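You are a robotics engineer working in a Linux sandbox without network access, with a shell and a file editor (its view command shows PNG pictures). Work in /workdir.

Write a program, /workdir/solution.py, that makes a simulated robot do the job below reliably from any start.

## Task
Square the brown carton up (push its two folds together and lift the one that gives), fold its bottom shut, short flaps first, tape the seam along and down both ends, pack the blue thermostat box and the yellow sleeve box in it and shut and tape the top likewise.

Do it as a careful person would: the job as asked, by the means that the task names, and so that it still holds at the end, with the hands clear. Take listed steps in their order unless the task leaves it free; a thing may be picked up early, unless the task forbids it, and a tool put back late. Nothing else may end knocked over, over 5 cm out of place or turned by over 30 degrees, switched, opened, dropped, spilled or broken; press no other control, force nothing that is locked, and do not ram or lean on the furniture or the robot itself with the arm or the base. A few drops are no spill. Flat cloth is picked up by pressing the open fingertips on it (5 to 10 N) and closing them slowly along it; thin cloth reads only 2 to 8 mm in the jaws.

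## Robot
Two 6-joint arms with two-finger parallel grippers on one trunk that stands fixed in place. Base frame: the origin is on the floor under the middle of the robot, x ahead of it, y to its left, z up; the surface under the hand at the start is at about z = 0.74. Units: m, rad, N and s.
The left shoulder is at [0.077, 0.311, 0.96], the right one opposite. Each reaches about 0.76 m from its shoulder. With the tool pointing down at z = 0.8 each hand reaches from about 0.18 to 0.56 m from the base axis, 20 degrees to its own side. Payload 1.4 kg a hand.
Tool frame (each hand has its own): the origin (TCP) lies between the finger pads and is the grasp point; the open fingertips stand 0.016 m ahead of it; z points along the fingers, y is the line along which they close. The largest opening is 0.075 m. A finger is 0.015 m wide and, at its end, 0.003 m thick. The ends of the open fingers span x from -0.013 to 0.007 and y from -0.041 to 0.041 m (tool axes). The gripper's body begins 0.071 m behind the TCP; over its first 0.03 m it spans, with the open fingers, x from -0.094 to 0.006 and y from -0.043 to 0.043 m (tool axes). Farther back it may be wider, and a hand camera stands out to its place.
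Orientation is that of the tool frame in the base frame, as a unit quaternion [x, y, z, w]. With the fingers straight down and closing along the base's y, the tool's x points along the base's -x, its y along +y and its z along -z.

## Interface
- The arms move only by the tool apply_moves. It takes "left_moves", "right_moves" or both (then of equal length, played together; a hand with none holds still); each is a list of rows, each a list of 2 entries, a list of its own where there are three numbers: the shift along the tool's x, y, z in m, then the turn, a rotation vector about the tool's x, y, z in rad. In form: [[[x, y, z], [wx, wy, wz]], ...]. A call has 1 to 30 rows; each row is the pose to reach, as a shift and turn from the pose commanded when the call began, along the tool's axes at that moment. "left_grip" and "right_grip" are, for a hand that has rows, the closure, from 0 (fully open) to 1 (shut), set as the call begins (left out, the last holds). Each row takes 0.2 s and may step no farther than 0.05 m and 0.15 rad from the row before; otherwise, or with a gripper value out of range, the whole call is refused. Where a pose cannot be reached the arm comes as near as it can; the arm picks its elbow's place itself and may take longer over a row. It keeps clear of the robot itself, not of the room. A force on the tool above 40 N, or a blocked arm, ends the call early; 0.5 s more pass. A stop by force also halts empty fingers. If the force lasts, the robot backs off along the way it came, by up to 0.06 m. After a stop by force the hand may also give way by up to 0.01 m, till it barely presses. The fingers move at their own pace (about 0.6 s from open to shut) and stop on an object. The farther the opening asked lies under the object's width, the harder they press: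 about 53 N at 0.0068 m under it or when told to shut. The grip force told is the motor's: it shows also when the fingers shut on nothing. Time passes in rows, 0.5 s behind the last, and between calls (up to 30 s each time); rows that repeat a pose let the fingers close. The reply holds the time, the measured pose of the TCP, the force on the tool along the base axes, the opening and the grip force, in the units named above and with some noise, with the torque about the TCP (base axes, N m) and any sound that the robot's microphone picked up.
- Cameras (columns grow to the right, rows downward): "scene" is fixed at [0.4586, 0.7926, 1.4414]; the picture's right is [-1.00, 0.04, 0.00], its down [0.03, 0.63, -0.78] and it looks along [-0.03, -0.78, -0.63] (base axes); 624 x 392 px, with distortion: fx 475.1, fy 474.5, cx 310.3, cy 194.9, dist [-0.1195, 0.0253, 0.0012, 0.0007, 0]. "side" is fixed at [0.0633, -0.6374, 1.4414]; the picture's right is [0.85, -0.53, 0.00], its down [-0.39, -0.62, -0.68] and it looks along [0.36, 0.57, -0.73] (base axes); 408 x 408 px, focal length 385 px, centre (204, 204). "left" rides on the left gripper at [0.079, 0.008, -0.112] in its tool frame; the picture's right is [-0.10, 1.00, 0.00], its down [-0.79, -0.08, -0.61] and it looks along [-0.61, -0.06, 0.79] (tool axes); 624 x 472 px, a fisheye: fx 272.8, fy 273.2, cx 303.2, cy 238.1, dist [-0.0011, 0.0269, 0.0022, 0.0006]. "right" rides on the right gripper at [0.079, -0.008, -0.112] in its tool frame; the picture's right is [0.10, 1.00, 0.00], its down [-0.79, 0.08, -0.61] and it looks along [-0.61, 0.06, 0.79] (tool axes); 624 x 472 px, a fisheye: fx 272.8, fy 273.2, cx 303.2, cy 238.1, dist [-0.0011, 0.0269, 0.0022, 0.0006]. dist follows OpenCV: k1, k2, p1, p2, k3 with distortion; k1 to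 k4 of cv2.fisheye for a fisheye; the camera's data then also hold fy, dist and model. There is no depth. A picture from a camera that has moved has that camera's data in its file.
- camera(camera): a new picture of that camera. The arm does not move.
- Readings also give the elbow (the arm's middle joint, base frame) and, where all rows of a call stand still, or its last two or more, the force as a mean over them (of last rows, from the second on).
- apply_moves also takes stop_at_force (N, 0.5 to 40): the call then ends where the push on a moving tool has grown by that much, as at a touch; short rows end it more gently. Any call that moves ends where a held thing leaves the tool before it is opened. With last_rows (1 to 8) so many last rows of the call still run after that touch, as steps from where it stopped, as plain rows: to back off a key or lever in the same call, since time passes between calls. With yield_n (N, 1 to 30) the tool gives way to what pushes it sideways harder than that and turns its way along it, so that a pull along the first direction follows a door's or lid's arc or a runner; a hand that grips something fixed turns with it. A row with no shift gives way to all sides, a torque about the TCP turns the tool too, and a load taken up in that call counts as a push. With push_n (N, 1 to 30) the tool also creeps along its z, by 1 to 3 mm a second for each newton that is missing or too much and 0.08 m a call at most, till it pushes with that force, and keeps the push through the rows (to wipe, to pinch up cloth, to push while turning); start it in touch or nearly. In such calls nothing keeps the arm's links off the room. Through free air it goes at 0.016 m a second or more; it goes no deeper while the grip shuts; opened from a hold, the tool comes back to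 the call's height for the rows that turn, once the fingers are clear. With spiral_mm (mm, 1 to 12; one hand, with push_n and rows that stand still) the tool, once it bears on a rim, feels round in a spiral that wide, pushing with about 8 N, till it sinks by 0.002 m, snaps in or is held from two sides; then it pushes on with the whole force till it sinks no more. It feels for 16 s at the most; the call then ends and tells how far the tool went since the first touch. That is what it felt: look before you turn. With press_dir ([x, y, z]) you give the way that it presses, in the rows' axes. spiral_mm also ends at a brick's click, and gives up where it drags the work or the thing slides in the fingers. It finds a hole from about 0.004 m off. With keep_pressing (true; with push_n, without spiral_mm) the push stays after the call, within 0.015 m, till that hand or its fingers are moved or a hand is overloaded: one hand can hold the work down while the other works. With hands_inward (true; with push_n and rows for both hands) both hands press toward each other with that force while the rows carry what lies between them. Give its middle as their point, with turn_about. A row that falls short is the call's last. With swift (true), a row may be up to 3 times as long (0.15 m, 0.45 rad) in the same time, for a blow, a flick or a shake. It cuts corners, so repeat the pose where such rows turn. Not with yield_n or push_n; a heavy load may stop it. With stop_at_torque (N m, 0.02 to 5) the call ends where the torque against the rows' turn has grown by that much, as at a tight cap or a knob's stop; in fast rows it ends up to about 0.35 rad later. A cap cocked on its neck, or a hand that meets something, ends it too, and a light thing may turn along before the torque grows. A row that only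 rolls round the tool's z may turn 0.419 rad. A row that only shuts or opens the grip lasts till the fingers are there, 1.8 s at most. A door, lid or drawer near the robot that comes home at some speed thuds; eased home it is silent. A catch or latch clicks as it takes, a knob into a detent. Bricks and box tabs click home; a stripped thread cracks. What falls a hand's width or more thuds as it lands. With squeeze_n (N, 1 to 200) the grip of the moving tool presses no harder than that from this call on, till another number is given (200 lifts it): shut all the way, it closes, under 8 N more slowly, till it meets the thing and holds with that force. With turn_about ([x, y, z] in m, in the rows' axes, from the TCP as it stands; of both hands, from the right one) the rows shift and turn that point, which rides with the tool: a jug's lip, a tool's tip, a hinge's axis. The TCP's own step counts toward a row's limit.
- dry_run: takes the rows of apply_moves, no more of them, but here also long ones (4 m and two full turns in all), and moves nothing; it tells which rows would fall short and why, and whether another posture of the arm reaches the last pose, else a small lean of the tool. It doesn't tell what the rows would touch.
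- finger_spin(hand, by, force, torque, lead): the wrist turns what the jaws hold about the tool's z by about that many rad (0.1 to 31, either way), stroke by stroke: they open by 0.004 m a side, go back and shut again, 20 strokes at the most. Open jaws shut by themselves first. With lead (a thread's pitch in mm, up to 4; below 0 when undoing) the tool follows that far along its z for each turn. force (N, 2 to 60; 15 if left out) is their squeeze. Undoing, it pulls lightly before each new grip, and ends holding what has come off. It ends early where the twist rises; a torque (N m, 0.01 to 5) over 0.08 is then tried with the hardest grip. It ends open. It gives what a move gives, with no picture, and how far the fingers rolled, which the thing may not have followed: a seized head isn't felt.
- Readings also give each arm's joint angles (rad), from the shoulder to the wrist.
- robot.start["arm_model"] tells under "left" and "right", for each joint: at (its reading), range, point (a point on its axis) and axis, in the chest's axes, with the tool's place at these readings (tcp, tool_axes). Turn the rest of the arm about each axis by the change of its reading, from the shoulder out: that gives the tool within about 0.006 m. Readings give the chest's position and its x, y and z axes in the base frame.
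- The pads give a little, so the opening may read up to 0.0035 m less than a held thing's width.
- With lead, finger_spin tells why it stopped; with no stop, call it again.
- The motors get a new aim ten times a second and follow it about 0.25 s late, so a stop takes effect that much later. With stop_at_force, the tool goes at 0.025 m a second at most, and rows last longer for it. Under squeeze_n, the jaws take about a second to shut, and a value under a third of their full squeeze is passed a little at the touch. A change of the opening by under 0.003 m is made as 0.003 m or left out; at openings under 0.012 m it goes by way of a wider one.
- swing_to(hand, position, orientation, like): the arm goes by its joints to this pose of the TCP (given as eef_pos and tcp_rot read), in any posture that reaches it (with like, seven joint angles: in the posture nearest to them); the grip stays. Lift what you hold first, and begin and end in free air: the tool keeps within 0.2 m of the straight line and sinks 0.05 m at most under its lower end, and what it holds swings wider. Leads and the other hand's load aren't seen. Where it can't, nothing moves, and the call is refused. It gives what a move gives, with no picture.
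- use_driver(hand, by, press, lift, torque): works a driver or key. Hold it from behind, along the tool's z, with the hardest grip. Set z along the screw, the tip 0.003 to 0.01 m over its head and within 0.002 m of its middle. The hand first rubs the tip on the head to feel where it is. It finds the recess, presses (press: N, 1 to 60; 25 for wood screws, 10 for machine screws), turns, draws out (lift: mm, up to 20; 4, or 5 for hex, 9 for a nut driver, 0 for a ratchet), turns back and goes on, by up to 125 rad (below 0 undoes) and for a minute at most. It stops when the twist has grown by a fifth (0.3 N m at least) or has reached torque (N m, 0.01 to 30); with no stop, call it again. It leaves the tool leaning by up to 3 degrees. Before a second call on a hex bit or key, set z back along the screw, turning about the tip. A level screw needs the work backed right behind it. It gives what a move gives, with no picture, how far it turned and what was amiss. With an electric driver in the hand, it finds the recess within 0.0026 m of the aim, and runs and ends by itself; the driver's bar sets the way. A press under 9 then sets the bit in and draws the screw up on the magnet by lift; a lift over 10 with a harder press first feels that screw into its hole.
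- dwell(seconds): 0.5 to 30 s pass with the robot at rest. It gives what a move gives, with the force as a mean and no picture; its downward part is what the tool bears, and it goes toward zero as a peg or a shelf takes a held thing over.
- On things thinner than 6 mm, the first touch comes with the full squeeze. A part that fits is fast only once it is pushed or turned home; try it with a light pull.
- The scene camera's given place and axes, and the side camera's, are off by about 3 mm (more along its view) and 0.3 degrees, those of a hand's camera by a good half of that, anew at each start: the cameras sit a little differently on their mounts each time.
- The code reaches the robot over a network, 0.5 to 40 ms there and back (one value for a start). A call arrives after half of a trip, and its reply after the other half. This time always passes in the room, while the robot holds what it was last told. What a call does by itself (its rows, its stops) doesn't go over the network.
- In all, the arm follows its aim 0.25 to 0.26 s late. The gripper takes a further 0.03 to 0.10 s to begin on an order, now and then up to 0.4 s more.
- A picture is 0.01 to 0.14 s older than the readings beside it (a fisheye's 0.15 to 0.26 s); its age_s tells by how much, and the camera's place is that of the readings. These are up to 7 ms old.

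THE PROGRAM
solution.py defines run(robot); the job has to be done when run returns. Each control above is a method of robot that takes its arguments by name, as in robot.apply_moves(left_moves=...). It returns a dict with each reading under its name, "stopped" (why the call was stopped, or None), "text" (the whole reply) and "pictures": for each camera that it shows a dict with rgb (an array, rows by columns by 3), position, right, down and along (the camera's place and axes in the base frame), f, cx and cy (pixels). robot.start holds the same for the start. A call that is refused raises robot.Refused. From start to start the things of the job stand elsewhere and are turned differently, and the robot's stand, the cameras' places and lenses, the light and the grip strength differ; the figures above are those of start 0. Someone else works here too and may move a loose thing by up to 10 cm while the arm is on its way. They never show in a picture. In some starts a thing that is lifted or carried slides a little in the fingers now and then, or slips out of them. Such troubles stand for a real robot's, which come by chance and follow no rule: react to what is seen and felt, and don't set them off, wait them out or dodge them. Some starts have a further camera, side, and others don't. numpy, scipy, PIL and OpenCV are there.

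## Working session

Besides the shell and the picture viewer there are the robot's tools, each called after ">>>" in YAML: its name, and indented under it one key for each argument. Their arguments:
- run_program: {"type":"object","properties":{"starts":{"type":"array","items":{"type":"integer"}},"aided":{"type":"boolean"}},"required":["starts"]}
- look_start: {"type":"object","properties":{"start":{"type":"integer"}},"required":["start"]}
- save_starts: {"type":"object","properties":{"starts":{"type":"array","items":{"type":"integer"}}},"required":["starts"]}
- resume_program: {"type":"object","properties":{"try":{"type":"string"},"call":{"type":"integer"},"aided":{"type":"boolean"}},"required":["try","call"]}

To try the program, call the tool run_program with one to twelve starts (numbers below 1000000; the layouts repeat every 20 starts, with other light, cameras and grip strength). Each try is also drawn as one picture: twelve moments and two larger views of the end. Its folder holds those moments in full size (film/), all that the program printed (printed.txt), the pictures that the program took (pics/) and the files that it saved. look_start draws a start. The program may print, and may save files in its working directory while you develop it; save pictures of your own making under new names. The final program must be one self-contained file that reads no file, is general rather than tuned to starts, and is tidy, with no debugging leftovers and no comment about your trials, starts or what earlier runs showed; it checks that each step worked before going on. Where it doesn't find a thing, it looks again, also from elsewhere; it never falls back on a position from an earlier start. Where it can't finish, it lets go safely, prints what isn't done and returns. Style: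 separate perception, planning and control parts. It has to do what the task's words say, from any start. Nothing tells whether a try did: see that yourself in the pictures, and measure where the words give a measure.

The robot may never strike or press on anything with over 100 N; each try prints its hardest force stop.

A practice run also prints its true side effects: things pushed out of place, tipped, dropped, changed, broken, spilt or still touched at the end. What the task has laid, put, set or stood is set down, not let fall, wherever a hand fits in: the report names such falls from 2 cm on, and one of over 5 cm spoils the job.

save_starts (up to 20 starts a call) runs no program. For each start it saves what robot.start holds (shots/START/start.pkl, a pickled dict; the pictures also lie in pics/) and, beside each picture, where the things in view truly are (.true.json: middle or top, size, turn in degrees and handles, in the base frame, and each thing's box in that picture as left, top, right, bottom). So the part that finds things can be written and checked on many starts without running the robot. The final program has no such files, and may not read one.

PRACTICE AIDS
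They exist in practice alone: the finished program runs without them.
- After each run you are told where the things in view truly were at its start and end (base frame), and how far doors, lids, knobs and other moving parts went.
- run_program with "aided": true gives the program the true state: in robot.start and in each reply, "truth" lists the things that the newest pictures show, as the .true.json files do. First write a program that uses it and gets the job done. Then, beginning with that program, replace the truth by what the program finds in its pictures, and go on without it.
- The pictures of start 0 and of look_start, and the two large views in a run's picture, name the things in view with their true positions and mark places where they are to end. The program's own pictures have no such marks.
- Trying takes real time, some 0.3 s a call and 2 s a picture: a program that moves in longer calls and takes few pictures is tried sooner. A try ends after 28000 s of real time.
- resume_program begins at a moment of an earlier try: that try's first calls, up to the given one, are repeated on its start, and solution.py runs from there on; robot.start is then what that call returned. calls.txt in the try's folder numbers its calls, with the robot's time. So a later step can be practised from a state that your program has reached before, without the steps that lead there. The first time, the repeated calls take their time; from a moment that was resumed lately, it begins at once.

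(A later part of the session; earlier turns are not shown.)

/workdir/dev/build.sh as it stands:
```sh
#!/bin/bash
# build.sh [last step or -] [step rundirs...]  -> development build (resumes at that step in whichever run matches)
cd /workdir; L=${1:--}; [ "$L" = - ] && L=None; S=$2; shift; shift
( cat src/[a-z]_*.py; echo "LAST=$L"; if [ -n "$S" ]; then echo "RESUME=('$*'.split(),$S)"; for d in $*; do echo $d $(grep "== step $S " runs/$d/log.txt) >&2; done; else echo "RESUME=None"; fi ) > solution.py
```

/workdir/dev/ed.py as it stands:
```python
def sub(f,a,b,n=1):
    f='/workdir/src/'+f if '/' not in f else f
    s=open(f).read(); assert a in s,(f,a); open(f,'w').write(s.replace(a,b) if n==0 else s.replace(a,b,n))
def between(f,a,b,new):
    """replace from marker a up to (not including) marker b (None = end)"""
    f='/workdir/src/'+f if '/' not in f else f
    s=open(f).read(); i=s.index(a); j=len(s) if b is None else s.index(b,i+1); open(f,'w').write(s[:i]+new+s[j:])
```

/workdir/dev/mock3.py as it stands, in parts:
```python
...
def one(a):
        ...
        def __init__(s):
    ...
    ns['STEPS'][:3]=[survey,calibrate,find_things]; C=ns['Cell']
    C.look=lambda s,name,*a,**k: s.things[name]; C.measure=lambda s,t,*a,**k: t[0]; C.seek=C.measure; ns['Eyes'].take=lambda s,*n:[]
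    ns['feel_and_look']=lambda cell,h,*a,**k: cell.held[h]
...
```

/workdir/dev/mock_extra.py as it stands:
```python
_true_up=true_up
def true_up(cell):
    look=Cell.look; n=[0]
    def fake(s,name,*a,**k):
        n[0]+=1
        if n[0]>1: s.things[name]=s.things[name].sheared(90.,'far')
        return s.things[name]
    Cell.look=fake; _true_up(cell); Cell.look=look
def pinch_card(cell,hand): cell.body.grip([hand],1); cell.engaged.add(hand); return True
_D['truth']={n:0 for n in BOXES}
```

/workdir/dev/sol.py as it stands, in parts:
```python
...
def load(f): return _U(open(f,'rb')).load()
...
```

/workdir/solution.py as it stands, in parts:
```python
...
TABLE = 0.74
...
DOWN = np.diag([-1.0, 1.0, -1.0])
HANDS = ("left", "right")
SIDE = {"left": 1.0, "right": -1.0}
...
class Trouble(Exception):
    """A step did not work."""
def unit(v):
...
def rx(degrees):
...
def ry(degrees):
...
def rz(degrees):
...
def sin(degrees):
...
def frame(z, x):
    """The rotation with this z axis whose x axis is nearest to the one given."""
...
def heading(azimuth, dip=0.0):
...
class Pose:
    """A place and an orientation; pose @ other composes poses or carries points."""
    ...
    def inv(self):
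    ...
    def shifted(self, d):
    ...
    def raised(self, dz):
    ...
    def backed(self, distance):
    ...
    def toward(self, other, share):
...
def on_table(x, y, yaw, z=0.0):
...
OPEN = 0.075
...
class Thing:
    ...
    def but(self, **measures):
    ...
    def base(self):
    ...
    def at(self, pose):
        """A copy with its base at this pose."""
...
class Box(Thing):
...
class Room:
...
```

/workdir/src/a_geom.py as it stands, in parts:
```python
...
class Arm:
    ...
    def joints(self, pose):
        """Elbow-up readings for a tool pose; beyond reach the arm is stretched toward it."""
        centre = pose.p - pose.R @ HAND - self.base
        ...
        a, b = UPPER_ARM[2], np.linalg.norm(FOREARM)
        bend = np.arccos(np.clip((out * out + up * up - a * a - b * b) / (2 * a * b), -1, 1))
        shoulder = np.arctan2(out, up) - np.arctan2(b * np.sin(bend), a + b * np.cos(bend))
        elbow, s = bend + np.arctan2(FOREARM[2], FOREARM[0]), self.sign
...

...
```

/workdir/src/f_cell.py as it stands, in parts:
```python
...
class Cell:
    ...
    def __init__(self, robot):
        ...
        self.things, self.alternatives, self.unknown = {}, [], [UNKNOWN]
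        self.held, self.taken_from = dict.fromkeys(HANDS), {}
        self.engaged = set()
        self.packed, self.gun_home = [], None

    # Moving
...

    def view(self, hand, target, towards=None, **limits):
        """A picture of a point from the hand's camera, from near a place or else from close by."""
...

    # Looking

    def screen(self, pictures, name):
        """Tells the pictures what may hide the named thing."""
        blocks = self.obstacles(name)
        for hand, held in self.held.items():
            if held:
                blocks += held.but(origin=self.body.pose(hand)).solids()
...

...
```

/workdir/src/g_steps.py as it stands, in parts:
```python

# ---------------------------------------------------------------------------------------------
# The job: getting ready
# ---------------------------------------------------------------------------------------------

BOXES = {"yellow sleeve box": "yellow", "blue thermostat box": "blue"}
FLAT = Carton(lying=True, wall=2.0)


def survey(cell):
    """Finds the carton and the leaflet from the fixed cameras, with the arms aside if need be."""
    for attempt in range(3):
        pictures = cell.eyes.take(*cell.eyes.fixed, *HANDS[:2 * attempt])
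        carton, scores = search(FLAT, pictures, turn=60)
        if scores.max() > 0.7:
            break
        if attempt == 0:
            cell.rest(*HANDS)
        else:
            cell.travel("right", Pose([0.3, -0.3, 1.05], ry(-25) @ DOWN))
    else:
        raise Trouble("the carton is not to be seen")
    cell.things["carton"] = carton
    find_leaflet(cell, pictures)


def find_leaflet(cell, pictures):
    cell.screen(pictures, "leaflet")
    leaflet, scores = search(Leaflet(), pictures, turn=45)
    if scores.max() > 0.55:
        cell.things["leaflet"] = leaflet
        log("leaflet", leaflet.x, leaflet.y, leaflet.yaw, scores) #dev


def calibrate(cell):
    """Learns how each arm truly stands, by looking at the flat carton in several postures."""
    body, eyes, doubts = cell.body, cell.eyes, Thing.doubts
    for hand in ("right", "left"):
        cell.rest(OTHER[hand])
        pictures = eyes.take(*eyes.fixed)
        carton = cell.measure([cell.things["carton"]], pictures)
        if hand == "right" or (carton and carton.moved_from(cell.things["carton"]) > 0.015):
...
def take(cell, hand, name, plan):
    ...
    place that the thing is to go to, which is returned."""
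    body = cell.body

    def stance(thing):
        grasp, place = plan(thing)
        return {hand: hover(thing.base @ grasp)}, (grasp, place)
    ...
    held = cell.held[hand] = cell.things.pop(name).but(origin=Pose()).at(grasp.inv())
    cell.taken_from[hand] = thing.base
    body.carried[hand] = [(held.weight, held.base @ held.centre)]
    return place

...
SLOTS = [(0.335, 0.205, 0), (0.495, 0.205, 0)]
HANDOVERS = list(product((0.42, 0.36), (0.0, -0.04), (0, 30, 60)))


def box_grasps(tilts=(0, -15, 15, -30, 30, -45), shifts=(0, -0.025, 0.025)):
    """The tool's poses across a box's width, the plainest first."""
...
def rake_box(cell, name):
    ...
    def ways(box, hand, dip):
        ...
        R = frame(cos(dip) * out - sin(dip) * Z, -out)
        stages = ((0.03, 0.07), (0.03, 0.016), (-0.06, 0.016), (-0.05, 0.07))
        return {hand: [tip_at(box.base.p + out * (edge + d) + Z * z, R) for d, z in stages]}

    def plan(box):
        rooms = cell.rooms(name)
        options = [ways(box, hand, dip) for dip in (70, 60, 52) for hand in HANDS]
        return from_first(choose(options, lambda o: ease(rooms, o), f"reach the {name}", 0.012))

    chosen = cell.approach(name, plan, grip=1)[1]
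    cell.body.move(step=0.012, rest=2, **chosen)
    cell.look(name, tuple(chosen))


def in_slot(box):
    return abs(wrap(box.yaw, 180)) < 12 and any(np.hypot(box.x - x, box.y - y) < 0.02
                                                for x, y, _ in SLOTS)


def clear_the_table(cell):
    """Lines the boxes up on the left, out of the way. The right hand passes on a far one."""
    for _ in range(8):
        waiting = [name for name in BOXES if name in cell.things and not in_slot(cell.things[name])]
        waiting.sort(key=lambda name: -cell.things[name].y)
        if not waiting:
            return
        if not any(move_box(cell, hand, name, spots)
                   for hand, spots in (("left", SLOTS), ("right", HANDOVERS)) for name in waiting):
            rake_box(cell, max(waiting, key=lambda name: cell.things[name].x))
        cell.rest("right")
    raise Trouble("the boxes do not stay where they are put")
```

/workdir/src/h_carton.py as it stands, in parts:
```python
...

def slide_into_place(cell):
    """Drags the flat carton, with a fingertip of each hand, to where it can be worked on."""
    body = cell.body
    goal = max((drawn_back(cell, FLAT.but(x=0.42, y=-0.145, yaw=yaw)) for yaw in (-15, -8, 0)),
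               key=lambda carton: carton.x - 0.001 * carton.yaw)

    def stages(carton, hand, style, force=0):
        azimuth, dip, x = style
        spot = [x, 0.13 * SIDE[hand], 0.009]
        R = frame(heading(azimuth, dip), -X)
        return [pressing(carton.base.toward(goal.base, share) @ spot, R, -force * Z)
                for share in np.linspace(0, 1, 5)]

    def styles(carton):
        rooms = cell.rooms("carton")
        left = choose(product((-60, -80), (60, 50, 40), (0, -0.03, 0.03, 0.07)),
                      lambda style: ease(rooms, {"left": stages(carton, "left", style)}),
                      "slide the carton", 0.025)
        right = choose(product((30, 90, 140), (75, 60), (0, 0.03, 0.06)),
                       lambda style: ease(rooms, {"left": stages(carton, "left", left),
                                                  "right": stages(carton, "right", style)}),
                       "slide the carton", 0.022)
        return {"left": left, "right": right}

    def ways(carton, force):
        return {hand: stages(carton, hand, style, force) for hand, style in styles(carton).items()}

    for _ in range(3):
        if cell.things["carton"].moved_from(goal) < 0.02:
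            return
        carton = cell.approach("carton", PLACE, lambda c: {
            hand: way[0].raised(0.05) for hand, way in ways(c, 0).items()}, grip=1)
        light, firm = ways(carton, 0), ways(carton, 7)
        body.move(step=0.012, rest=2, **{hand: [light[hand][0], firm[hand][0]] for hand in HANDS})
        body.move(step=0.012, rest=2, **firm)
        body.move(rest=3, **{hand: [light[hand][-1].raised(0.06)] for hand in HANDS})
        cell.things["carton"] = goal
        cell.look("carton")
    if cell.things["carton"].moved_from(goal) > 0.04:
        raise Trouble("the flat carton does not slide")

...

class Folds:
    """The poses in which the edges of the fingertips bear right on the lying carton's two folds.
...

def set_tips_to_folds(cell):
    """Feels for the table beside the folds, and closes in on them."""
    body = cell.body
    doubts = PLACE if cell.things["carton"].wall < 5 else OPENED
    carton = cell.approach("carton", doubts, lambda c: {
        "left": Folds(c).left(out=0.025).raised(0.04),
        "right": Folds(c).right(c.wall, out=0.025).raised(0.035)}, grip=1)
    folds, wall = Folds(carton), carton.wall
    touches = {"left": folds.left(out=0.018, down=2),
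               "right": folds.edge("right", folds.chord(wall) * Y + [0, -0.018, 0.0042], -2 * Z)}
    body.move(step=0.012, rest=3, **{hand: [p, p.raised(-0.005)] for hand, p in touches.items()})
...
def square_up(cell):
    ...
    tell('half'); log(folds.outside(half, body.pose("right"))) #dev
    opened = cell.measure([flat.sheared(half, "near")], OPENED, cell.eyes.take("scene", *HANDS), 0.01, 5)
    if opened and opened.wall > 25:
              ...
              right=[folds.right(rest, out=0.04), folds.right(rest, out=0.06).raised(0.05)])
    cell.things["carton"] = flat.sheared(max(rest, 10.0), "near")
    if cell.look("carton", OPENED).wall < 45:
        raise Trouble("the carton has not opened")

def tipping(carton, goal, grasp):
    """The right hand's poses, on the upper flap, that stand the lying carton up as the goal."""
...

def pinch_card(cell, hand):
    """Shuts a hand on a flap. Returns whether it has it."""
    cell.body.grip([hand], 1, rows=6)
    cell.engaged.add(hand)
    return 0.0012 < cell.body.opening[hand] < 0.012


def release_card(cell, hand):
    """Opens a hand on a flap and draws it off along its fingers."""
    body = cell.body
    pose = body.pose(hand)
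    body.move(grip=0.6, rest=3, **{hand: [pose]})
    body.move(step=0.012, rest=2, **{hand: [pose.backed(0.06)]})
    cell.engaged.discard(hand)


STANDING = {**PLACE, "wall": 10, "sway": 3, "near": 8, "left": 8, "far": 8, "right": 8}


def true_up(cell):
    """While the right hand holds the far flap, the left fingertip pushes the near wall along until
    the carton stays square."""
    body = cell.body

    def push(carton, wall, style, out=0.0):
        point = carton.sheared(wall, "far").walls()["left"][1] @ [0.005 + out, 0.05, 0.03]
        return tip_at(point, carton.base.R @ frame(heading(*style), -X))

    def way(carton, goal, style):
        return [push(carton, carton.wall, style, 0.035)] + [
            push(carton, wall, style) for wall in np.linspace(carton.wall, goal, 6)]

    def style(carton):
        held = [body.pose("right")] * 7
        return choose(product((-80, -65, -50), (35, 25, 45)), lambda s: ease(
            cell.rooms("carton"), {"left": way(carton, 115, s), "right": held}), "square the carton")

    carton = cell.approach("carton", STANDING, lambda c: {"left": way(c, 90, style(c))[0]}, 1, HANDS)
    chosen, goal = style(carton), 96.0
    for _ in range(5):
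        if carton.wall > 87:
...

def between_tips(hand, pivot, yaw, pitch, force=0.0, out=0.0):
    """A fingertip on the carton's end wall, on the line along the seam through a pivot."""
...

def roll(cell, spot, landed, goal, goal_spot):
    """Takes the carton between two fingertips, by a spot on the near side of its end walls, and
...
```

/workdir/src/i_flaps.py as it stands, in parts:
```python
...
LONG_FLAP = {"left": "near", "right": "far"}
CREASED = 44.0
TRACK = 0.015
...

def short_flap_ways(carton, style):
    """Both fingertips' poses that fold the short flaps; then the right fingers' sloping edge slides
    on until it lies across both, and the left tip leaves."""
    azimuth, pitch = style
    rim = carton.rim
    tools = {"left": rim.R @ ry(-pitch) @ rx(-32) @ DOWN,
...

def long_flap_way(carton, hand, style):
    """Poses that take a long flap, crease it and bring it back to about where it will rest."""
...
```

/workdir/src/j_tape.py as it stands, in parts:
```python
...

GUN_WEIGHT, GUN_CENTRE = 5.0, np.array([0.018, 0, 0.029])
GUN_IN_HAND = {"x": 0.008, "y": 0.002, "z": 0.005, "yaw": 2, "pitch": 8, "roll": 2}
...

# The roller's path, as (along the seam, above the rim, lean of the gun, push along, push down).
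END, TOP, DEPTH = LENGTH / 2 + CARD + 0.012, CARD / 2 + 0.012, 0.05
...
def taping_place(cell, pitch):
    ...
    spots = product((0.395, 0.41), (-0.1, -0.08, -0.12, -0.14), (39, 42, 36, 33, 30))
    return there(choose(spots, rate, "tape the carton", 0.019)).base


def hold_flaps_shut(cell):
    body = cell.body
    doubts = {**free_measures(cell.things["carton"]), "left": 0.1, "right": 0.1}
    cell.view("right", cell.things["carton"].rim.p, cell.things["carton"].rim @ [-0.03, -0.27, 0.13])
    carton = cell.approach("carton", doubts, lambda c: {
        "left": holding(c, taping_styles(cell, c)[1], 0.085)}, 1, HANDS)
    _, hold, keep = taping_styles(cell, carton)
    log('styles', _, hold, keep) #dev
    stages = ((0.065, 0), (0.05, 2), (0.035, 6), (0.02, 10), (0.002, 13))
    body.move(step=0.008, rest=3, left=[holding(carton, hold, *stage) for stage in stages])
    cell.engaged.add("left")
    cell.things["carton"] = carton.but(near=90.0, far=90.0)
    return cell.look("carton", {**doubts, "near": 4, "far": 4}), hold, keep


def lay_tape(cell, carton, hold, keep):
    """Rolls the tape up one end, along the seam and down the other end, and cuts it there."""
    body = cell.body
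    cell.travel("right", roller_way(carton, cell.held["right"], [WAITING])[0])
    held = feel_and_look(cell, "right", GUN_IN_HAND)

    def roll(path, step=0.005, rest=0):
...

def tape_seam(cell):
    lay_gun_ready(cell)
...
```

```bash
cd /workdir && python3 - <<'E'
exec(open('dev/ed.py').read())
between('h_carton.py','def slide_into_place','class Folds','''def slide_into_place(cell):
    """Drags the flat carton, with a fingertip of each hand, to where it can be worked on."""
    body = cell.body
    goal = max((drawn_back(cell, FLAT.but(x=0.42, y=-0.145, yaw=yaw)) for yaw in (-15, -8, 0)),
               key=lambda carton: carton.x - 0.001 * carton.yaw)

    def way(carton, hand, azimuth, dip, x):
        R = frame(heading(azimuth, dip), -X)
        spots = [carton.base.toward(goal.base, share) @ [x, 0.13 * SIDE[hand], 0.009]
                 for share in np.linspace(0, 1, 5)]
        drag = 2.5 * unit(spots[-1] - spots[0])
        return ([tip_at(spots[0] + 0.05 * Z, R), tip_at(spots[0], R), pressing(spots[0], R, -7 * Z)]
                + [pressing(spot, R, drag - 7 * Z) for spot in spots[1:]]
                + [tip_at(spots[-1], R), tip_at(spots[-1] + 0.06 * Z, R)])

    def plan(carton):
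        rooms = cell.rooms("carton")
        left = choose((way(carton, "left", *style)
                       for style in product((-60, -80), (60, 50, 40), (0, -0.03, 0.03, 0.07))),
                      lambda w: ease(rooms, {"left": w[1:]}), "slide the carton", 0.025)
        right = choose((way(carton, "right", *style)
                        for style in product((30, 90, 140), (75, 60), (0, 0.03, 0.06))),
                       lambda w: ease(rooms, {"left": left[1:], "right": w[1:]}),
                       "slide the carton", 0.022)
        return from_first({"left": left, "right": right})

    for allowed in (0.02, 0.025, 0.035):
        if cell.things["carton"].moved_from(goal) < allowed:
            return
        ways = cell.approach("carton", plan, grip=1)[1]
        cell.expect(goal)
        body.move(step=0.012, rest=2, **{hand: way[:3] for hand, way in ways.items()})
        body.move(step=0.012, rest=2, **{hand: way[3:-2] for hand, way in ways.items()})
        body.move(rest=3, **{hand: way[-2:] for hand, way in ways.items()})
        cell.look("carton")
    if cell.things["carton"].moved_from(goal) > 0.04:
        raise Trouble("the flat carton does not slide")


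''')
between('h_carton.py','def set_tips_to_folds','    touches = {','''def set_tips_to_folds(cell):
    """Feels for the table beside the folds, and closes in on them."""
    def plan(carton):
        folds = Folds(carton)
        return {"left": folds.left(out=0.025).raised(0.04),
                "right": folds.right(carton.wall, out=0.025).raised(0.035)}, folds

    carton, folds = cell.approach("carton", plan, grip=1)
    body, wall = cell.body, carton.wall
''')
sub('h_carton.py','''    body = cell.body
    flat, folds = set_tips_to_folds(cell)
    half, rest = max(flat.wall, 40), flat.wall
''','''    if cell.things["carton"].wall < 5:
        slide_into_place(cell)
    flat, folds = set_tips_to_folds(cell)
    body, half, rest = cell.body, max(flat.wall, 40), flat.wall
    cell.expect(flat, flat.sheared(25.0, "near"), flat.sheared(60.0, "near"))
''')
sub('h_carton.py','''cell.measure([flat.sheared(half, "near")], OPENED, cell.eyes.take("scene", *HANDS), 0.01, 5)''','''cell.measure([flat.sheared(half, "near")], cell.eyes.take("scene", *HANDS), 0.01, 5)''')
sub('h_carton.py','''    cell.things["carton"] = flat.sheared(max(rest, 10.0), "near")
    if cell.look("carton", OPENED).wall < 45:''','''    cell.expect(flat.sheared(max(rest, 10.0), "near"))
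    if cell.look("carton").wall < 45:''')
between('h_carton.py','def tipping','def between_tips','''def pinch_card(cell, hand):
    """Shuts a hand on a flap. Returns whether it has it."""
    cell.engaged.add(hand)
    cell.body.grip([hand], 1, rows=6)
    return 0.0012 < cell.body.opening[hand] < 0.012


def release_card(cell, hand):
    """Opens a hand on a flap and draws it off along its fingers."""
    body = cell.body
    pose = body.pose(hand)
    body.move(grip=0.6, rest=3, **{hand: [pose]})
    body.move(step=0.012, rest=2, **{hand: [pose.backed(0.06)]})
    cell.engaged.discard(hand)


def tipping(carton, goal, first_bend, skew, along, side):
    """The right hand's poses that take the lying carton's upper flap and stand it up as the goal."""
    edge = np.array([-WIDTH * sin(carton.wall) / 2 - CARD, 0, -HEIGHT / 2 - FLAP])
    hinge = carton.pose.inv() @ carton.hinge("far")
    hand = Pose([0, along, 0.06], rx(skew) @ frame(-Z, side * Y))
    poses = []
    for angle, bend in ((0, first_bend), (20, first_bend - 17), (45, 0), (60, 0), (75, -3), (90, -5)):
        share = min(angle / 60, 1)
        R = rz(carton.yaw + share * (goal.yaw - carton.yaw)) @ ry(angle - 90)
        foot = (1 - share) * (carton.pose @ edge) + share * (goal.pose @ edge)
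        poses.append(Pose(foot - R @ edge, R) @ hinge @ Pose(R=ry(bend)) @ hand)
    low = poses[0].raised(0.012 - 0.06 * sin(first_bend))
    return [low.shifted(-0.04 * carton.base.R[:, 0]), low] + poses


def stand_up(cell):
    """Takes the lying carton by its upper flap and stands it on its far end. The hand holds on."""
    def plan(carton):
        wide, shut = cell.rooms("carton", opening=OPEN), cell.rooms("carton")
        goals = [Carton(x=0.345, y=y, yaw=yaw).sheared(carton.wall, "far")
                 for y, yaw in ((-0.08, 9), (-0.1, 6))]
        styles = list(product((32, 45, 55), (30, 15, 0, 45), (0.035, 0), (-1, 1)))
        goal, way = choose(
            ((goal, tipping(carton, goal, *style)) for goal, style in product(goals, styles)),
            lambda o: min(ease(wide, {"right": o[1][:3]}), ease(shut, {"right": o[1][3:]})),
            "stand the carton up", 0.022)
        return {"right": way[0]}, (goal, way)

    body, (goal, way) = cell.body, cell.approach("carton", plan, grip=0)[1]
    body.move(step=0.01, right=way[:3])
    if not pinch_card(cell, "right"):
        raise Trouble("the upper flap is not between the fingers")
    cell.expect(goal)
    body.move(step=0.012, turn=2.5, right=way[3:], rest=3)
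    body.relax("right")
    tell('stood') #dev


def true_up(cell):
    """While the right hand holds the far flap, the left fingertip pushes the near wall along until
    the carton stays square."""
    def push(carton, wall, style, out=0.0):
        point = carton.sheared(wall, "far").walls()["left"][1] @ [0.005 + out, 0.05, 0.03]
        return tip_at(point, carton.base.R @ frame(heading(*style), -X))

    def way(carton, goal, style):
        return [push(carton, carton.wall, style, 0.035)] + [
            push(carton, wall, style) for wall in np.linspace(carton.wall, goal, 6)]

    def plan(carton):
        if carton.lying:
            raise Trouble("the carton has not stood up")
        rooms, held = cell.rooms("carton"), [cell.body.pose("right")] * 7
        style = choose(product((-80, -65, -50), (35, 25, 45)),
                       lambda s: ease(rooms, {"left": way(carton, 115, s), "right": held}),
                       "square the carton")
        return {"left": way(carton, 90, style)[0]}, style

    if "right" not in cell.engaged:
        take_long_flap(cell, "right")
    (carton, style), goal = cell.approach("carton", plan, 1, HANDS), 96.0
    for _ in range(5):
        if carton.wall > 87:
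            break
        cell.expect(carton.sheared(max(carton.wall, 80), "far"))
        cell.body.move(step=0.01, rest=3, left=way(carton, goal, style))
        tell(f'pushed {goal:.0f}') #dev
        cell.body.move(step=0.012, rest=2, left=way(carton.sheared(75, "far"), goal, style)[::-1])
        carton = cell.look("carton")
        goal = min(goal + 4 + 1.5 * (90 - carton.wall), 133)
    if carton.wall < 78:
        raise Trouble("the carton does not stay square")
    release_card(cell, "right")
    tell('free') #dev


def stand_bottom_up(cell):
    if cell.things["carton"].lying:
        stand_up(cell)
    true_up(cell)


''')
between('h_carton.py','def roll(',None,'''def roll(cell, spot, landed, goal, goal_spot, *others):
    """Takes the carton between two fingertips, by a spot on the near side of its end walls, and
    rolls it a quarter turn away from the robot; its weight swings it the way that the hands turn.
    Then it is slid from where it has landed to its goal. Returns what it has become."""
    def way(carton, hand, pitch, spared):
        first, down, last = carton.pose @ spot, landed.pose @ goal_spot, goal.pose @ goal_spot
        corners = (carton.hull().corners() - first) @ carton.base.R
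        radius = np.hypot(corners[:, 0].max(), corners[:, 2].min())
        ready = np.array([np.clip(first[0], 0.365, 0.39), down[1], first[2]])
        high = np.array([down[0] - 0.42 * radius, down[1], TABLE + radius + 0.01])
        return squeezing_way(hand, [
            (first, carton.yaw, pitch), (ready, 0, 52 - spared), (high, 0, 20),
            (high, 0, spared - 12), ((high + down) / 2 + 0.005 * Z, 0, spared - 12),
            (down, 0, spared - 12), (last, goal.yaw, 5)])

    def best_way(carton, hand):
        rooms = cell.rooms("carton")
        options = (way(carton, hand, pitch, spared)
                   for spared in (0, 4, 8) for pitch in (52 - spared, 38, 24, 10))
        return choose(options, lambda w: ease(rooms, {hand: w}), "roll the carton over", 0.012)

    def plan(carton):
        return from_first({hand: best_way(carton, hand) for hand in HANDS})

    body, ways = cell.body, cell.approach("carton", plan, grip=1)[1]
    cell.expect(goal, *others)
    body.move(step=0.006, rest=2, **{hand: way[:3] for hand, way in ways.items()})
    body.move(step=0.01, turn=3, rest=2, **{hand: way[3:-2] for hand, way in ways.items()})
    tell('rolled') #dev
    body.move(step=0.008, rest=2, **{hand: way[-2:] for hand, way in ways.items()})
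    return cell.look("carton")


def turn_over(cell):
    """Rolls the carton from its top flaps onto its side, and from there onto its taped bottom."""
    carton = cell.things["carton"]
    lying = drawn_back(cell, Carton(lying=True, under=90.0, x=0.43, y=-0.05))
    upright = drawn_back(cell, Carton(under=90.0, x=0.42, y=-0.05))
    goal = drawn_back(cell, upright.but(x=0.365, y=-0.005, yaw=20.0))
    if carton.under < 45:
        carton = roll(cell, [-0.04, 0, -0.009], lying, lying, [0.04, 0, 0.009], upright)
    if carton.lying:
        carton = roll(cell, [0, 0, 0.033], upright, goal, [0, 0, 0.033])
    if carton.lying or carton.under < 45:
        raise Trouble("the carton has not rolled over")
''')
# ---- flaps
between('i_flaps.py','def long_flap_way',None,'''def long_flap_way(carton, hand, pitch, lead):
    """Poses that take a long flap, crease it and bring it back to about where it will rest."""
    bend = getattr(carton, LONG_FLAP[hand])
    way = [flap_grip(carton, hand, bend, pitch, max(lead - bend, 0), back) for back in (0.05, 0)]
    return way + [flap_grip(carton, hand, max(further, bend), pitch)
                  for further in (25, 38, 52, 66, 82, 62, CREASED)]


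def crease_short_flaps(cell):
    """Gives the short flaps a first bend. Once they lean inward, they keep the carton square."""
    def plan(carton):
        rooms, options = cell.rooms("carton"), (creasing_ways(carton, pitch) for pitch in (18, 25, 32))
        return from_first(choose(options, lambda o: ease(rooms, o), "crease the short flaps"))

    carton, ways = cell.approach("carton", plan, grip=1)
    if carton.wall < 82:
        true_up(cell)
        carton, ways = cell.approach("carton", plan, grip=1)
    cell.expect(carton.but(wall=90.0, left=48.0, right=48.0))
    cell.body.move(step=0.009, rest=2, **ways)
    carton = cell.look("carton")
    if min(carton.left, carton.right) < BENT:
        raise Trouble("the short flaps have not been creased")


def fold_short_flaps(cell):
    """Folds the short flaps and leaves the right hand lying across them."""
    def plan(carton):
        rooms = cell.rooms("carton")
        options = (short_flap_ways(carton, *style) for style in product((90, 96), (12, 0)))
        return from_first(choose(options, lambda o: ease(rooms, o), "fold the short flaps", 0.015))

    carton, ways = cell.approach("carton", plan, grip=1)
    cell.things["carton"] = carton.but(left=90.0, right=90.0)
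    cell.engaged.add("right")
    cell.body.move(step=0.009, rest=2, **ways)
    tell('bar') #dev
    if cell.body.pose("right").p[2] > ways["right"][-1].p[2] + 0.02:
        raise Trouble("the short flaps have not gone down")


def take_long_flap(cell, hand):
    """Grips the hand's long flap. Returns the poses that crease it, and the hand's pitch."""
    def plan(carton):
        wide, shut = cell.rooms("carton", opening=OPEN), cell.rooms("carton")
        pitches = (20, 15, 25, 10, 30, 5) if hand == "left" else (30, 35, 25, 40, 20, 45)
        way, pitch = choose(
            ((long_flap_way(carton, hand, pitch, lead), pitch)
             for pitch, lead in product(pitches, (0, 15, 22))),
            lambda o: min(ease(wide, {hand: o[0][:2]}), ease(shut, {hand: o[0][2:]})),
            f"fold the {LONG_FLAP[hand]} flap", 0.018)
        return {hand: way[0]}, (way, pitch)

    way, pitch = cell.approach("carton", plan, grip=0)[1]
    cell.body.move(step=0.01, **{hand: way[:2]})
    if not pinch_card(cell, hand):
        raise Trouble(f"the {LONG_FLAP[hand]} flap is not between the fingers")
    return way[2:], pitch


def crease_long_flap(cell, hand, way):
    cell.expect(cell.things["carton"].but(**{LONG_FLAP[hand]: CREASED}))
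    cell.body.move(step=0.01, turn=5, rest=4, **{hand: way[:-2]})
    tell('down') #dev
    cell.body.move(step=0.01, turn=5, **{hand: way[-2:]})
    if cell.body.opening[hand] < 0.0012:
        raise Trouble(f"the {LONG_FLAP[hand]} flap has slipped out of the fingers")
    cell.alternatives = []


def carry(cell, place, pitch):
    """Slides the carton to a place by its near flap, which the left hand holds."""
    carton = cell.things["carton"]
    start, end = (flap_grip(c, "left", CREASED, pitch) for c in (carton, carton.at(place)))
    cell.expect(carton.at(place))
    cell.body.move(step=0.012, turn=3, rest=3, left=[start.raised(0.004), end.raised(0.004), end])


def fold_flaps(cell):
    """Folds the short flaps, creases the long ones over them, and brings the carton to where its
    seam can be taped."""
    body = cell.body
    if cell.things["carton"].near < BENT:
        fold_short_flaps(cell)
    way, pitch = take_long_flap(cell, "left")
    body.move(step=0.01, turn=5, left=way[:2], rest=2)
    if "right" in cell.engaged:
        bar = body.pose("right")
        body.move(step=0.015, right=[bar.raised(0.02), bar.backed(0.12).raised(0.02)])
        cell.engaged.discard("right")
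    crease_long_flap(cell, "left", way[2:])
    crease_long_flap(cell, "right", take_long_flap(cell, "right")[0])
    release_card(cell, "right")
    tell('far up') #dev
    cell.rest("right")
    carry(cell, taping_place(cell, pitch), pitch)
    release_card(cell, "left")
    tell('carried') #dev
    rim = cell.things["carton"].rim
    cell.go_to_view("right", rim.p, rim @ [-0.03, -0.27, 0.13])
    carton = cell.look("carton")
    if min(carton.near, carton.far) < BENT:
        raise Trouble("the long flaps have not been creased")
''')
sub('i_flaps.py','CREASED = 44.0','BENT, CREASED = 25.0, 44.0')
sub('i_flaps.py','def short_flap_ways(carton, style):','def short_flap_ways(carton, azimuth, pitch):')
sub('i_flaps.py','    azimuth, pitch = style\n','')
between('f_cell.py','    def view(','    # Looking','''    def go_to_view(self, hand, target, towards, **limits):
        """Takes the hand's camera near a place, to where it has the target in view."""
        q, places = viewpoints(self.room(hand), self.eyes.mounts[hand], np.array(target), **limits)
        cost = (np.linalg.norm(places - towards, axis=1)
                + 0.03 * np.linalg.norm(q - self.body.q[hand], axis=1))
        self.travel(hand, q[np.argmin(cost)])

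''')
sub('f_cell.py','''    # Looking

''','''    # Looking

    def view(self, hand, target, towards, **limits):
        self.go_to_view(hand, target, towards, **limits)
        return self.eyes.take(hand)

''')
# ---- tape
between('j_tape.py','GUN_WEIGHT, GUN_CENTRE','# The roller\'s path','''# The gun is moved with the camera toward its handle's end, and used with it toward the nose.
MOVING_GRASPS = [Pose([-0.064, HANDLE[1], 0.026], frame(heading(0, dip), -X)) for dip in (62, 52, 42)]
WORKING_GRASP = Pose([-0.064, HANDLE[1], 0.024], frame(heading(0, 76), X))


def gun_ease(cell, places, grasps):
    rooms = cell.rooms("tape gun", opening=OPEN)
    return min(grasp_ease(rooms, "right", place @ grasp) for place, grasp in product(places, grasps))


def move_gun(cell, place):
    def plan(gun):
        cell.gun_home = cell.gun_home if "tape gun" in cell.handled else gun.base
        return choose(MOVING_GRASPS, lambda grasp: gun_ease(cell, [gun.base, place], [grasp]),
                      "move the tape gun", 0.01), place

    take(cell, "right", "tape gun", plan)
    start, grasp = cell.taken_from["right"], cell.held["right"].base.inv()
    cell.body.move(step=0.012, turn=4, rest=2, right=[
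        start.toward(place, share).raised(0.014) @ grasp for share in np.linspace(0, 1, 4)])
    set_down(cell, "right", place)


def lay_gun_ready(cell):
    """Turns the gun on the table until the hand can take it the way that it is used."""
    cell.look("tape gun", ("right",))
    for _ in range(3):
        gun = cell.things["tape gun"]
        if gun_ease(cell, [gun.base], [WORKING_GRASP]) > 0.01:
            return
        spots = product(np.arange(0.36, 0.5, 0.03), np.arange(-0.64, -0.5, 0.03), (35, 45, 55))
        spots = sorted(spots, key=lambda s: np.hypot(s[0] - gun.x, s[1] - gun.y) + 0.001 * s[2])
        move_gun(cell, choose((on_table(*spot) for spot in spots), lambda place: gun_ease(
            cell, [place], [MOVING_GRASPS[0], WORKING_GRASP]), "turn the tape gun"))
    raise Trouble("the tape gun does not lie so that it can be used")


def put_gun_back(cell):
    home = cell.homes.get("tape gun")
    for allowed in (0.015, 0.02, 0.03):
        if home is None or cell.things["tape gun"].base.near(home, allowed, 10):
            return
        move_gun(cell, home)
    raise Trouble("the tape gun is not back in its place")


''')
sub('j_tape.py','''        cell.gun_home = cell.gun_home if "tape gun" in cell.handled else gun.base
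''','')
sub('f_cell.py','''        self.held, self.taken_from = dict.fromkeys(HANDS), {}
        self.engaged = set()
        self.packed, self.gun_home = [], None
''','''        self.held, self.taken_from, self.homes = dict.fromkeys(HANDS), {}, {}
        self.engaged, self.packed = set(), []
''')
sub('g_steps.py','''    cell.taken_from[hand] = thing.base
''','''    cell.taken_from[hand] = thing.base
    cell.homes.setdefault(name, thing.base)
''')
sub('j_tape.py','''"tape the carton", 0.019)).base''','''"tape the carton", 0.019, -0.012)).base''')
between('j_tape.py','def hold_flaps_shut','def lay_tape','''def hold_flaps_shut(cell):
    """Presses both long flaps down with the left hand. Returns the styles of taping."""
    def plan(carton):
        _, hold, keep = taping_styles(cell, carton)
        log('styles', _, hold, keep) #dev
        return {"left": holding(carton, hold, 0.085)}, (hold, keep)

    carton, (hold, keep) = cell.approach("carton", plan, 1, HANDS)
    stages = ((0.065, 0), (0.05, 2), (0.035, 6), (0.02, 10), (0.002, 13))
    way = [holding(carton, hold, *stage) for stage in stages]
    cell.engaged.add("left")
    cell.things["carton"] = carton.but(**dict.fromkeys(FLAPS, 90.0))
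    cell.body.move(step=0.008, rest=3, left=way)
    log('held', cell.body.pose("left").p - way[-1].p) #dev
    if abs(cell.body.pose("left").p[2] - way[-1].p[2]) > 0.025:
        raise Trouble("the long flaps have not gone down flat")
    cell.look("carton")
    return hold, keep


''')
sub('j_tape.py','''def lay_tape(cell, carton, hold, keep):''','''def lay_tape(cell, hold, keep):''')
sub('j_tape.py','''    body = cell.body
    cell.travel("right", roller_way(carton, cell.held["right"], [WAITING])[0])
    held = feel_and_look(cell, "right", GUN_IN_HAND)''','''    body, carton = cell.body, cell.things["carton"]
    cell.travel("right", roller_way(carton, cell.held["right"], [WAITING])[0])
    held = feel_and_look(cell, "right")''')
between('j_tape.py','def tape_seam','# ------','''def inspect_tape(cell):
    rim = cell.things["carton"].rim
    pictures = []
    for hand in HANDS:
        end = rim @ [0, SIDE[hand] * LENGTH / 2, 0]
        with suppress(Trouble):
            pictures += cell.view(hand, end, rim @ [0, SIDE[hand] * 0.29, 0.11],
                                  near=0.14, far=0.32, steepness=15)
    pictures += cell.eyes.take(*cell.eyes.fixed)
    cell.things["carton"] = cell.measure([cell.things["carton"]], pictures) or cell.things["carton"]


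def tape_seam(cell):
    lay_gun_ready(cell)
    hold, keep = hold_flaps_shut(cell)
    place = take(cell, "right", "tape gun", lambda gun: (WORKING_GRASP, gun.base))
    lift(cell, "right", 0.045)
    lay_tape(cell, hold, keep)
    put(cell, "right", place)
    inspect_tape(cell)


''')
between('j_tape.py','    def plan(box):\n        rooms = cell.rooms(name, opening=OPEN)',None,'''    def plan(box):
        rooms = cell.rooms(name, opening=OPEN)
        return choose(box_grasps((0,), (0,)), lambda grasp: ease(rooms, {"left": [box.base @ grasp]}),
                      f"take the {name}"), None

    def way_in(carton):
        return [carton.base @ Pose([0, -0.003, height], rz(-90) @ ry(-tilt) @ DOWN)
                for height, tilt in ((0.24, 14), (0.16, 5), (0.11, 0))]

    take(cell, "left", name, plan)
    lift(cell, "left", 0.035)
    way = cell.approach("carton", lambda c: from_first({"left": way_in(c)}), None, HANDS)[1]["left"]
    lowest = feel_and_look(cell, "left").blocks()[0].corners()[:, 2].max()
    body.move(step=0.012, rest=3, left=way + [way[-1].raised(floor + lowest + 0.001 - 0.11)])
    tell('in') #dev
    let_go(cell, "left", 0.12)
    body.move(step=0.015, rest=2, left=way[::-1])
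    tell('out', 'left'); log(_D['truth'].get(name)) #dev
    cell.measure([cell.things[name].but(z=floor)], cell.eyes.take('left', 'right'), 0.01, 5) #dev
    cell.things.pop(name)
    cell.packed.append(name)


def pack(cell):
    clear_the_table(cell)
    middle = cell.things["carton"].rim.p
    cell.go_to_view("right", middle, middle + [0, -0.3, 0.22])
    for name in BOXES:
        if name not in cell.packed:
            pack_box(cell, name)
''')
open('src/y_run.py','w').write('''

# ---------------------------------------------------------------------------------------------
# The job: its order, and what is done when a step fails
# ---------------------------------------------------------------------------------------------

def back_off(cell, hand):
    """Draws a hand back along its fingers until it is clear of everything on the table."""
    body = cell.body
    if hand in cell.engaged and body.opening[hand] > 0.0012:
        body.grip([hand], 0.6)
    cell.engaged.discard(hand)
    for _ in range(5):
        room, pose = cell.room(hand), body.pose(hand)
        if room.gap(body.q[hand]) > 0.012:
            return
        if cell.held[hand] and cell.held[hand].name == "tape gun":
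            body.move(step=0.012, **{hand: [pose.raised(0.03)]})
        else:
            body.move(step=0.012, **{hand: [pose.backed(0.035).raised(0.005)]})


def free_hands(cell):
    """Breaks off what the hands are doing. They let the carton go, set down what they hold, and
    look for what they have lost."""
    cell.body.adrift.update(HANDS)
    lost = {}
    for hand in HANDS:
        cell.body.relax(hand)
        if cell.held[hand] and not holds(cell, hand):
            lost[hand] = let_go(cell, hand, 0.5)
    for hand in HANDS[::-1]:
        with suppress(Trouble):
            back_off(cell, hand)
    for hand in HANDS:
        if cell.held[hand]:
            put(cell, hand, cell.taken_from[hand])
    for hand, thing in lost.items():
        cell.unknown = [UNKNOWN]
        cell.things[thing.name] = cell.seek([thing], (hand,), 0.2, 180)
        cell.unknown = []


def recover(cell):
    touched = bool(cell.engaged or cell.alternatives)
    free_hands(cell)
    if touched:
        carton = cell.things["carton"]
        cell.things["carton"] = cell.seek([carton.sprung(), carton, *cell.alternatives])
        cell.alternatives = []


def clear_hands(cell):
    cell.rest(*HANDS)


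STEPS = [survey, calibrate, find_things, clear_the_table, slide_into_place, square_up,
         stand_bottom_up, crease_short_flaps, fold_flaps, tape_seam, turn_over, pack, fold_flaps,
         tape_seam, put_gun_back, clear_hands]
ATTEMPTS = 4


def do_step(cell, step):
    for attempt in range(ATTEMPTS):
        try:
            if attempt:
                recover(cell)
            return step(cell)
        except Trouble as trouble:
            log('!! retry', trouble) #dev
            if attempt == ATTEMPTS - 1:
                raise


def run(robot):
    cell = Cell(robot)
    for step in STEPS:
        do_step(cell, step)
''')
sub('dev/mock3.py',"C.look=lambda s,name,*a,**k: s.things[name]","ns['ATTEMPTS']=1; C.look=lambda s,name,*a,**k: s.things[name]")
E
dev/build.sh - && python3 -m pyflakes solution.py 2>&1 | head; time OMP_NUM_THREADS=1 ERR=3 python3 dev/mock3.py all 2>&1 | cut -c1-150
```

```text
python3.13: No module named pyflakes
failed in tape_seam Trouble('the long flaps have not gone down flat')
start 1 84 calls 233 s robot 5 s cpu {'margin': (0.15, 10), 'fixed': (0.021, 22, 'right'), 'arms': (0.038, 53)}
failed in tape_seam Trouble('the long flaps have not gone down flat')
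start 0 84 calls 230 s robot 5 s cpu {'margin': (0.06, 10), 'fixed': (0.018, 7, 'left'), 'arms': (0.039, 53)}
failed in tape_seam Trouble('the long flaps have not gone down flat')
start 3 84 calls 232 s robot 6 s cpu {'margin': (0.02, 10), 'fixed': (0.035, 36, 'right'), 'arms': (0.038, 53)}
failed in tape_seam Trouble('the long flaps have not gone down flat')
start 2 86 calls 239 s robot 6 s cpu {'margin': (0.1, 10), 'fixed': (0.034, 46, 'right'), 'arms': (0.006, 86)}
failed in tape_seam Trouble('the long flaps have not gone down flat')
start 5 76 calls 212 s robot 5 s cpu {'margin': (0.07, 10), 'fixed': (0.023, 23, 'right'), 'arms': (0.005, 76)}
failed in tape_seam Trouble('the long flaps have not gone down flat')
start 4 85 calls 226 s robot 6 s cpu {'margin': (0.05, 35), 'fixed': (0.003, 36, 'right'), 'arms': (0.039, 53)}
failed in clear_the_table Trouble('the arms have no room to reach the blue thermostat box')
start 7 10 calls 20 s robot 0 s cpu {'margin': (0.09, 10), 'fixed': (0.084, 2, 'left'), 'arms': (0.217, 1)}
failed in tape_seam Trouble('the long flaps have not gone down flat')
start 6 84 calls 227 s robot 6 s cpu {'margin': (0.18, 83), 'fixed': (0.018, 19, 'left'), 'arms': (0.038, 53)}
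failed in tape_seam Trouble('the long flaps have not gone down flat')
start 8 94 calls 257 s robot 6 s cpu {'margin': (0.02, 10), 'fixed': (0.033, 14, 'right'), 'arms': (0.038, 63)}
failed in tape_seam Trouble('the long flaps have not gone down flat')
start 10 75 calls 210 s robot 5 s cpu {'margin': (0.13, 59), 'fixed': (0.021, 22, 'left'), 'arms': (0.038, 53)}
failed in tape_seam Trouble('the long flaps have not gone down flat')
start 9 84 calls 234 s robot 8 s cpu {'margin': (0.03, 34), 'fixed': (0.033, 36, 'right'), 'arms': (0.038, 53)}
failed in tape_seam Trouble('the long flaps have not gone down flat')
start 12 83 calls 229 s robot 6 s cpu {'margin': (0.16, 82), 'fixed': (0.005, 27, 'right'), 'arms': (0.038, 52)}
failed in tape_seam Trouble('the long flaps have not gone down flat')
start 11 85 calls 240 s robot 9 s cpu {'margin': (0.11, 1), 'fixed': (0.027, 37, 'right'), 'arms': (0.038, 54)}
failed in tape_seam Trouble('the long flaps have not gone down flat')
start 13 82 calls 222 s robot 6 s cpu {'margin': (0.02, 45), 'fixed': (0.023, 36, 'right'), 'arms': (0.038, 52)}
failed in tape_seam Trouble('the long flaps have not gone down flat')
start 14 84 calls 235 s robot 7 s cpu {'margin': (0.11, 10), 'fixed': (0.017, 19, 'left'), 'arms': (0.038, 53)}
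failed in tape_seam Trouble('the long flaps have not gone down flat')
start 15 84 calls 228 s robot 5 s cpu {'margin': (0.02, 10), 'fixed': (0.035, 36, 'right'), 'arms': (0.039, 53)}
failed in clear_the_table Trouble('the arms have no room to reach the blue thermostat box')
start 17 10 calls 24 s robot 0 s cpu {'margin': (0.02, 10), 'fixed': (0.088, 6, 'left'), 'arms': (0.269, 2)}
failed in tape_seam Trouble('the long flaps have not gone down flat')
start 16 83 calls 232 s robot 5 s cpu {'margin': (0.12, 10), 'fixed': (0.031, 22, 'right'), 'arms': (0.037, 53)}
failed in tape_seam Trouble('the long flaps have not gone down flat')
start 18 82 calls 222 s robot 6 s cpu {'margin': (0.02, 45), 'fixed': (0.026, 36, 'right'), 'arms': (0.038, 52)}
failed in tape_seam Trouble('the long flaps have not gone down flat')
start 19 84 calls 232 s robot 6 s cpu {'margin': (0.12, 10), 'fixed': (0.029, 36, 'right'), 'arms': (0.038, 53)}
real	0m56.250s
user	1m38.073s
sys	0m11.342s
```

```bash
cd /workdir && cat >> dev/mock_extra.py <<'E'

def _pi(s,pose,force,point): Pose.__init__(s,pose.p,pose.R)
Press.__init__=_pi
_rake=rake_box
def rake_box(cell,name): _rake(cell,name); b=cell.things[name]; cell.things[name]=b.but(x=b.x-.07); log('raked')
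E
python3 - <<'E'
exec(open('dev/ed.py').read())
sub('g_steps.py','product((0.42, 0.36), (0.0, -0.04), (0, 30, 60))','product((0.42, 0.36, 0.48), (0.0, -0.04), (0, 30, 60, -30))')
sub('g_steps.py','tilts=(0, -15, 15, -30, 30, -45)','tilts=(0, -15, 15, -30, 30, -45, -55)')
sub('g_steps.py','for dip in (70, 60, 52)','for dip in (65, 55, 48, 42)')
sub('g_steps.py','stages = ((0.03, 0.07), (0.03, 0.016), (-0.06, 0.016), (-0.05, 0.07))','stages = ((0, 0.065), (0.03, 0.055), (0.03, 0.02), (-0.06, 0.02), (-0.055, 0.07))')
E
dev/build.sh -; OMP_NUM_THREADS=1 ERR=3 python3 dev/mock3.py all 2>&1 | cut -c1-150 | grep -A1 fail; grep -E "raked|reach the" /tmp/mock/*/log.txt;  grep -hE "^lean" /tmp/mock/*/log.txt | awk '{print $NF}' | sort -n | tail -3; for s in 4 12; do grep "choose" /tmp/mock/$s/log.txt | awk '$NF<0.008' | uniq; done
```

```text
failed in tape_seam Trouble('the arms have no room to move the tape gun')
start 7 84 calls 222 s robot 5 s cpu {'margin': (0.09, 10), 'fixed': (0.021, 19, 'right'), 'arms': (0.022, 63)}
/tmp/mock/17/log.txt:choose reach the blue thermostat box  0.026
/tmp/mock/17/log.txt:choose reach the blue thermostat box  0.026
/tmp/mock/17/log.txt:raked
choose stand the carton up  0.003
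choose fold the short flaps  0.006
choose fold the far flap  0.002
choose tape the carton (0.41, -0.14, 30) 0.001
choose fold the far flap  0.004
```

```bash
cd /workdir && dev/sp <<'E'
for f in ('/tmp/mock/7/step9.pkl','/workdir/runs/065_start7/step3.pkl'):
    cell=load(f)[0]; g=cell.things['tape gun']; arm=cell.body.arms['right']; print(arm.offsets/DEG,g.x,g.y,g.yaw)
    for x in (-.064,-.1):
      for dip,s in ((90,-1),(75,-1),(62,-1),(52,-1),(42,-1),(76,1),(60,1)):
        p=g.base@Pose([x,HANDLE[1],.026],frame(heading(0,dip),s*X)); q=arm.joints(p); print(x,dip,s,q,round(arm.margin(q),2),round(arm.margin(arm.joints(hover(p,.01))),2))
E
```

```text
[-0.542 -0.842  0.093 -2.128 -2.369  8.   ] 0.529 -0.684 30.0
-0.064 90 -1 [-0.705  1.495  0.235  1.446  1.612 -1.378] -0.25 -0.25
-0.064 75 -1 [-0.775  1.483  0.235  1.388  1.359 -1.439] -0.25 -0.25
-0.064 62 -1 [-0.838  1.489  0.235  1.346  1.132 -1.485] -0.25 -0.25
-0.064 52 -1 [-0.886  1.505  0.235  1.317  0.955 -1.518] -0.25 -0.25
-0.064 42 -1 [-0.93   1.53   0.235  1.291  0.778 -1.551] -0.25 -0.25
-0.064 76 1 [-0.911  1.518  0.235  1.391  1.369  1.561] -0.25 -0.25
-0.064 60 1 [-0.977  1.569  0.235  1.336  1.087  1.502] -0.25 -0.25
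-0.1 90 -1 [-0.761  1.493  0.235  1.448  1.612 -1.434] -0.25 -0.25
-0.1 75 -1 [-0.834  1.481  0.235  1.405  1.355 -1.499] -0.25 -0.25
-0.1 62 -1 [-0.898  1.488  0.235  1.378  1.127 -1.553] -0.25 -0.25
-0.1 52 -1 [-0.947  1.504  0.235  1.365  0.95  -1.595] -0.25 -0.25
-0.1 42 -1 [-0.992  1.53   0.235  1.36   0.772 -1.642] -0.25 -0.25
-0.1 76 1 [-0.973  1.518  0.235  1.407  1.367  1.498] -0.25 -0.25
-0.1 60 1 [-1.039  1.569  0.235  1.372  1.086  1.43 ] -0.25 -0.25
[ 0.13  -0.103 -0.094  0.028  0.437 -0.791] 0.5285323754943462 -0.6855553389725396 29.686871409254525
-0.064 90 -1 [-0.734  1.486  0.239  1.405  1.563 -1.237] -0.25 -0.25
-0.064 75 -1 [-0.805  1.474  0.239  1.35   1.309 -1.298] -0.25 -0.25
-0.064 62 -1 [-0.868  1.48   0.239  1.311  1.082 -1.346] -0.25 -0.25
-0.064 52 -1 [-0.915  1.496  0.239  1.285  0.905 -1.38 ] -0.25 -0.25
-0.064 42 -1 [-0.96   1.521  0.239  1.263  0.727 -1.415] -0.25 -0.25
-0.064 76 1 [-0.941  1.509  0.239  1.353  1.319  1.702] -0.25 -0.25
-0.064 60 1 [-1.006  1.56   0.239  1.302  1.038  1.641] -0.25 -0.25
-0.1 90 -1 [-0.791  1.484  0.239  1.406  1.563 -1.293] -0.25 -0.25
-0.1 75 -1 [-0.863  1.472  0.239  1.366  1.305 -1.359] -0.25 -0.25
-0.1 62 -1 [-0.928  1.479  0.239  1.343  1.077 -1.413] -0.25 -0.25
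-0.1 52 -1 [-0.976  1.496  0.239  1.333  0.9   -1.457] -0.25 -0.25
-0.1 42 -1 [-1.021  1.521  0.239  1.332  0.723 -1.506] -0.25 -0.25
-0.1 76 1 [-1.002  1.509  0.239  1.368  1.318  1.639] -0.25 -0.25
-0.1 60 1 [-1.067  1.56   0.239  1.338  1.037  1.57 ] -0.25 -0.25
```

```bash
cd /workdir && python3 - <<'E'
exec(open('dev/ed.py').read())
sub('a_geom.py','''        bend = np.arccos(np.clip((out * out + up * up - a * a - b * b) / (2 * a * b), -1, 1))
''','''        stretch = (out * out + up * up - a * a - b * b) / (2 * a * b)
        bend = np.arccos(np.clip(stretch, -1, 1)) - max(stretch - 1, 0)
''')
sub('a_geom.py','beyond reach the arm is stretched toward it','beyond reach the elbow is overstretched')
sub('j_tape.py','''"move the tape gun", 0.01), place''','''"move the tape gun", 0.01, -0.03), place''')
between('j_tape.py','def put_gun_back','# The roller','''def put_gun_back(cell):
    """Lays the gun where it was found or, if that is at the end of the reach, a little nearer."""
    if "tape gun" not in cell.homes:
        return
    home = cell.homes["tape gun"]
    nearer = (home @ Pose(R=rz(-10))).shifted([-0.016, 0.016, 0])
    place = choose((home.toward(nearer, share) for share in (0, 0.5, 1)),
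                   lambda p: gun_ease(cell, [p], MOVING_GRASPS[:1]), "put the gun back", 0.005, -1)
    for allowed in (0.012, 0.015, 0.02):
        if cell.things["tape gun"].base.near(place, allowed, 10):
            return
        move_gun(cell, place)
    raise Trouble("the tape gun is not back in its place")


''')
E
dev/build.sh -; OMP_NUM_THREADS=1 ERR=3 python3 dev/mock3.py 7 3 2>&1 | cut -c1-150;  grep -hE "^lean" /tmp/mock/7/log.txt | awk '{print $NF}' | tr '\n' ' '
```

```text
start 3 201 calls 600 s robot 17 s cpu {'margin': (0.02, 10), 'fixed': (0.015, 114, 'left'), 'arms': (0.006, 102)}
start 7 212 calls 624 s robot 20 s cpu {'margin': (0.01, 88), 'fixed': (0.01, 125, 'left'), 'arms': (0.009, 194)}
10.418 9.697 9.112 9.245 4.547 
```

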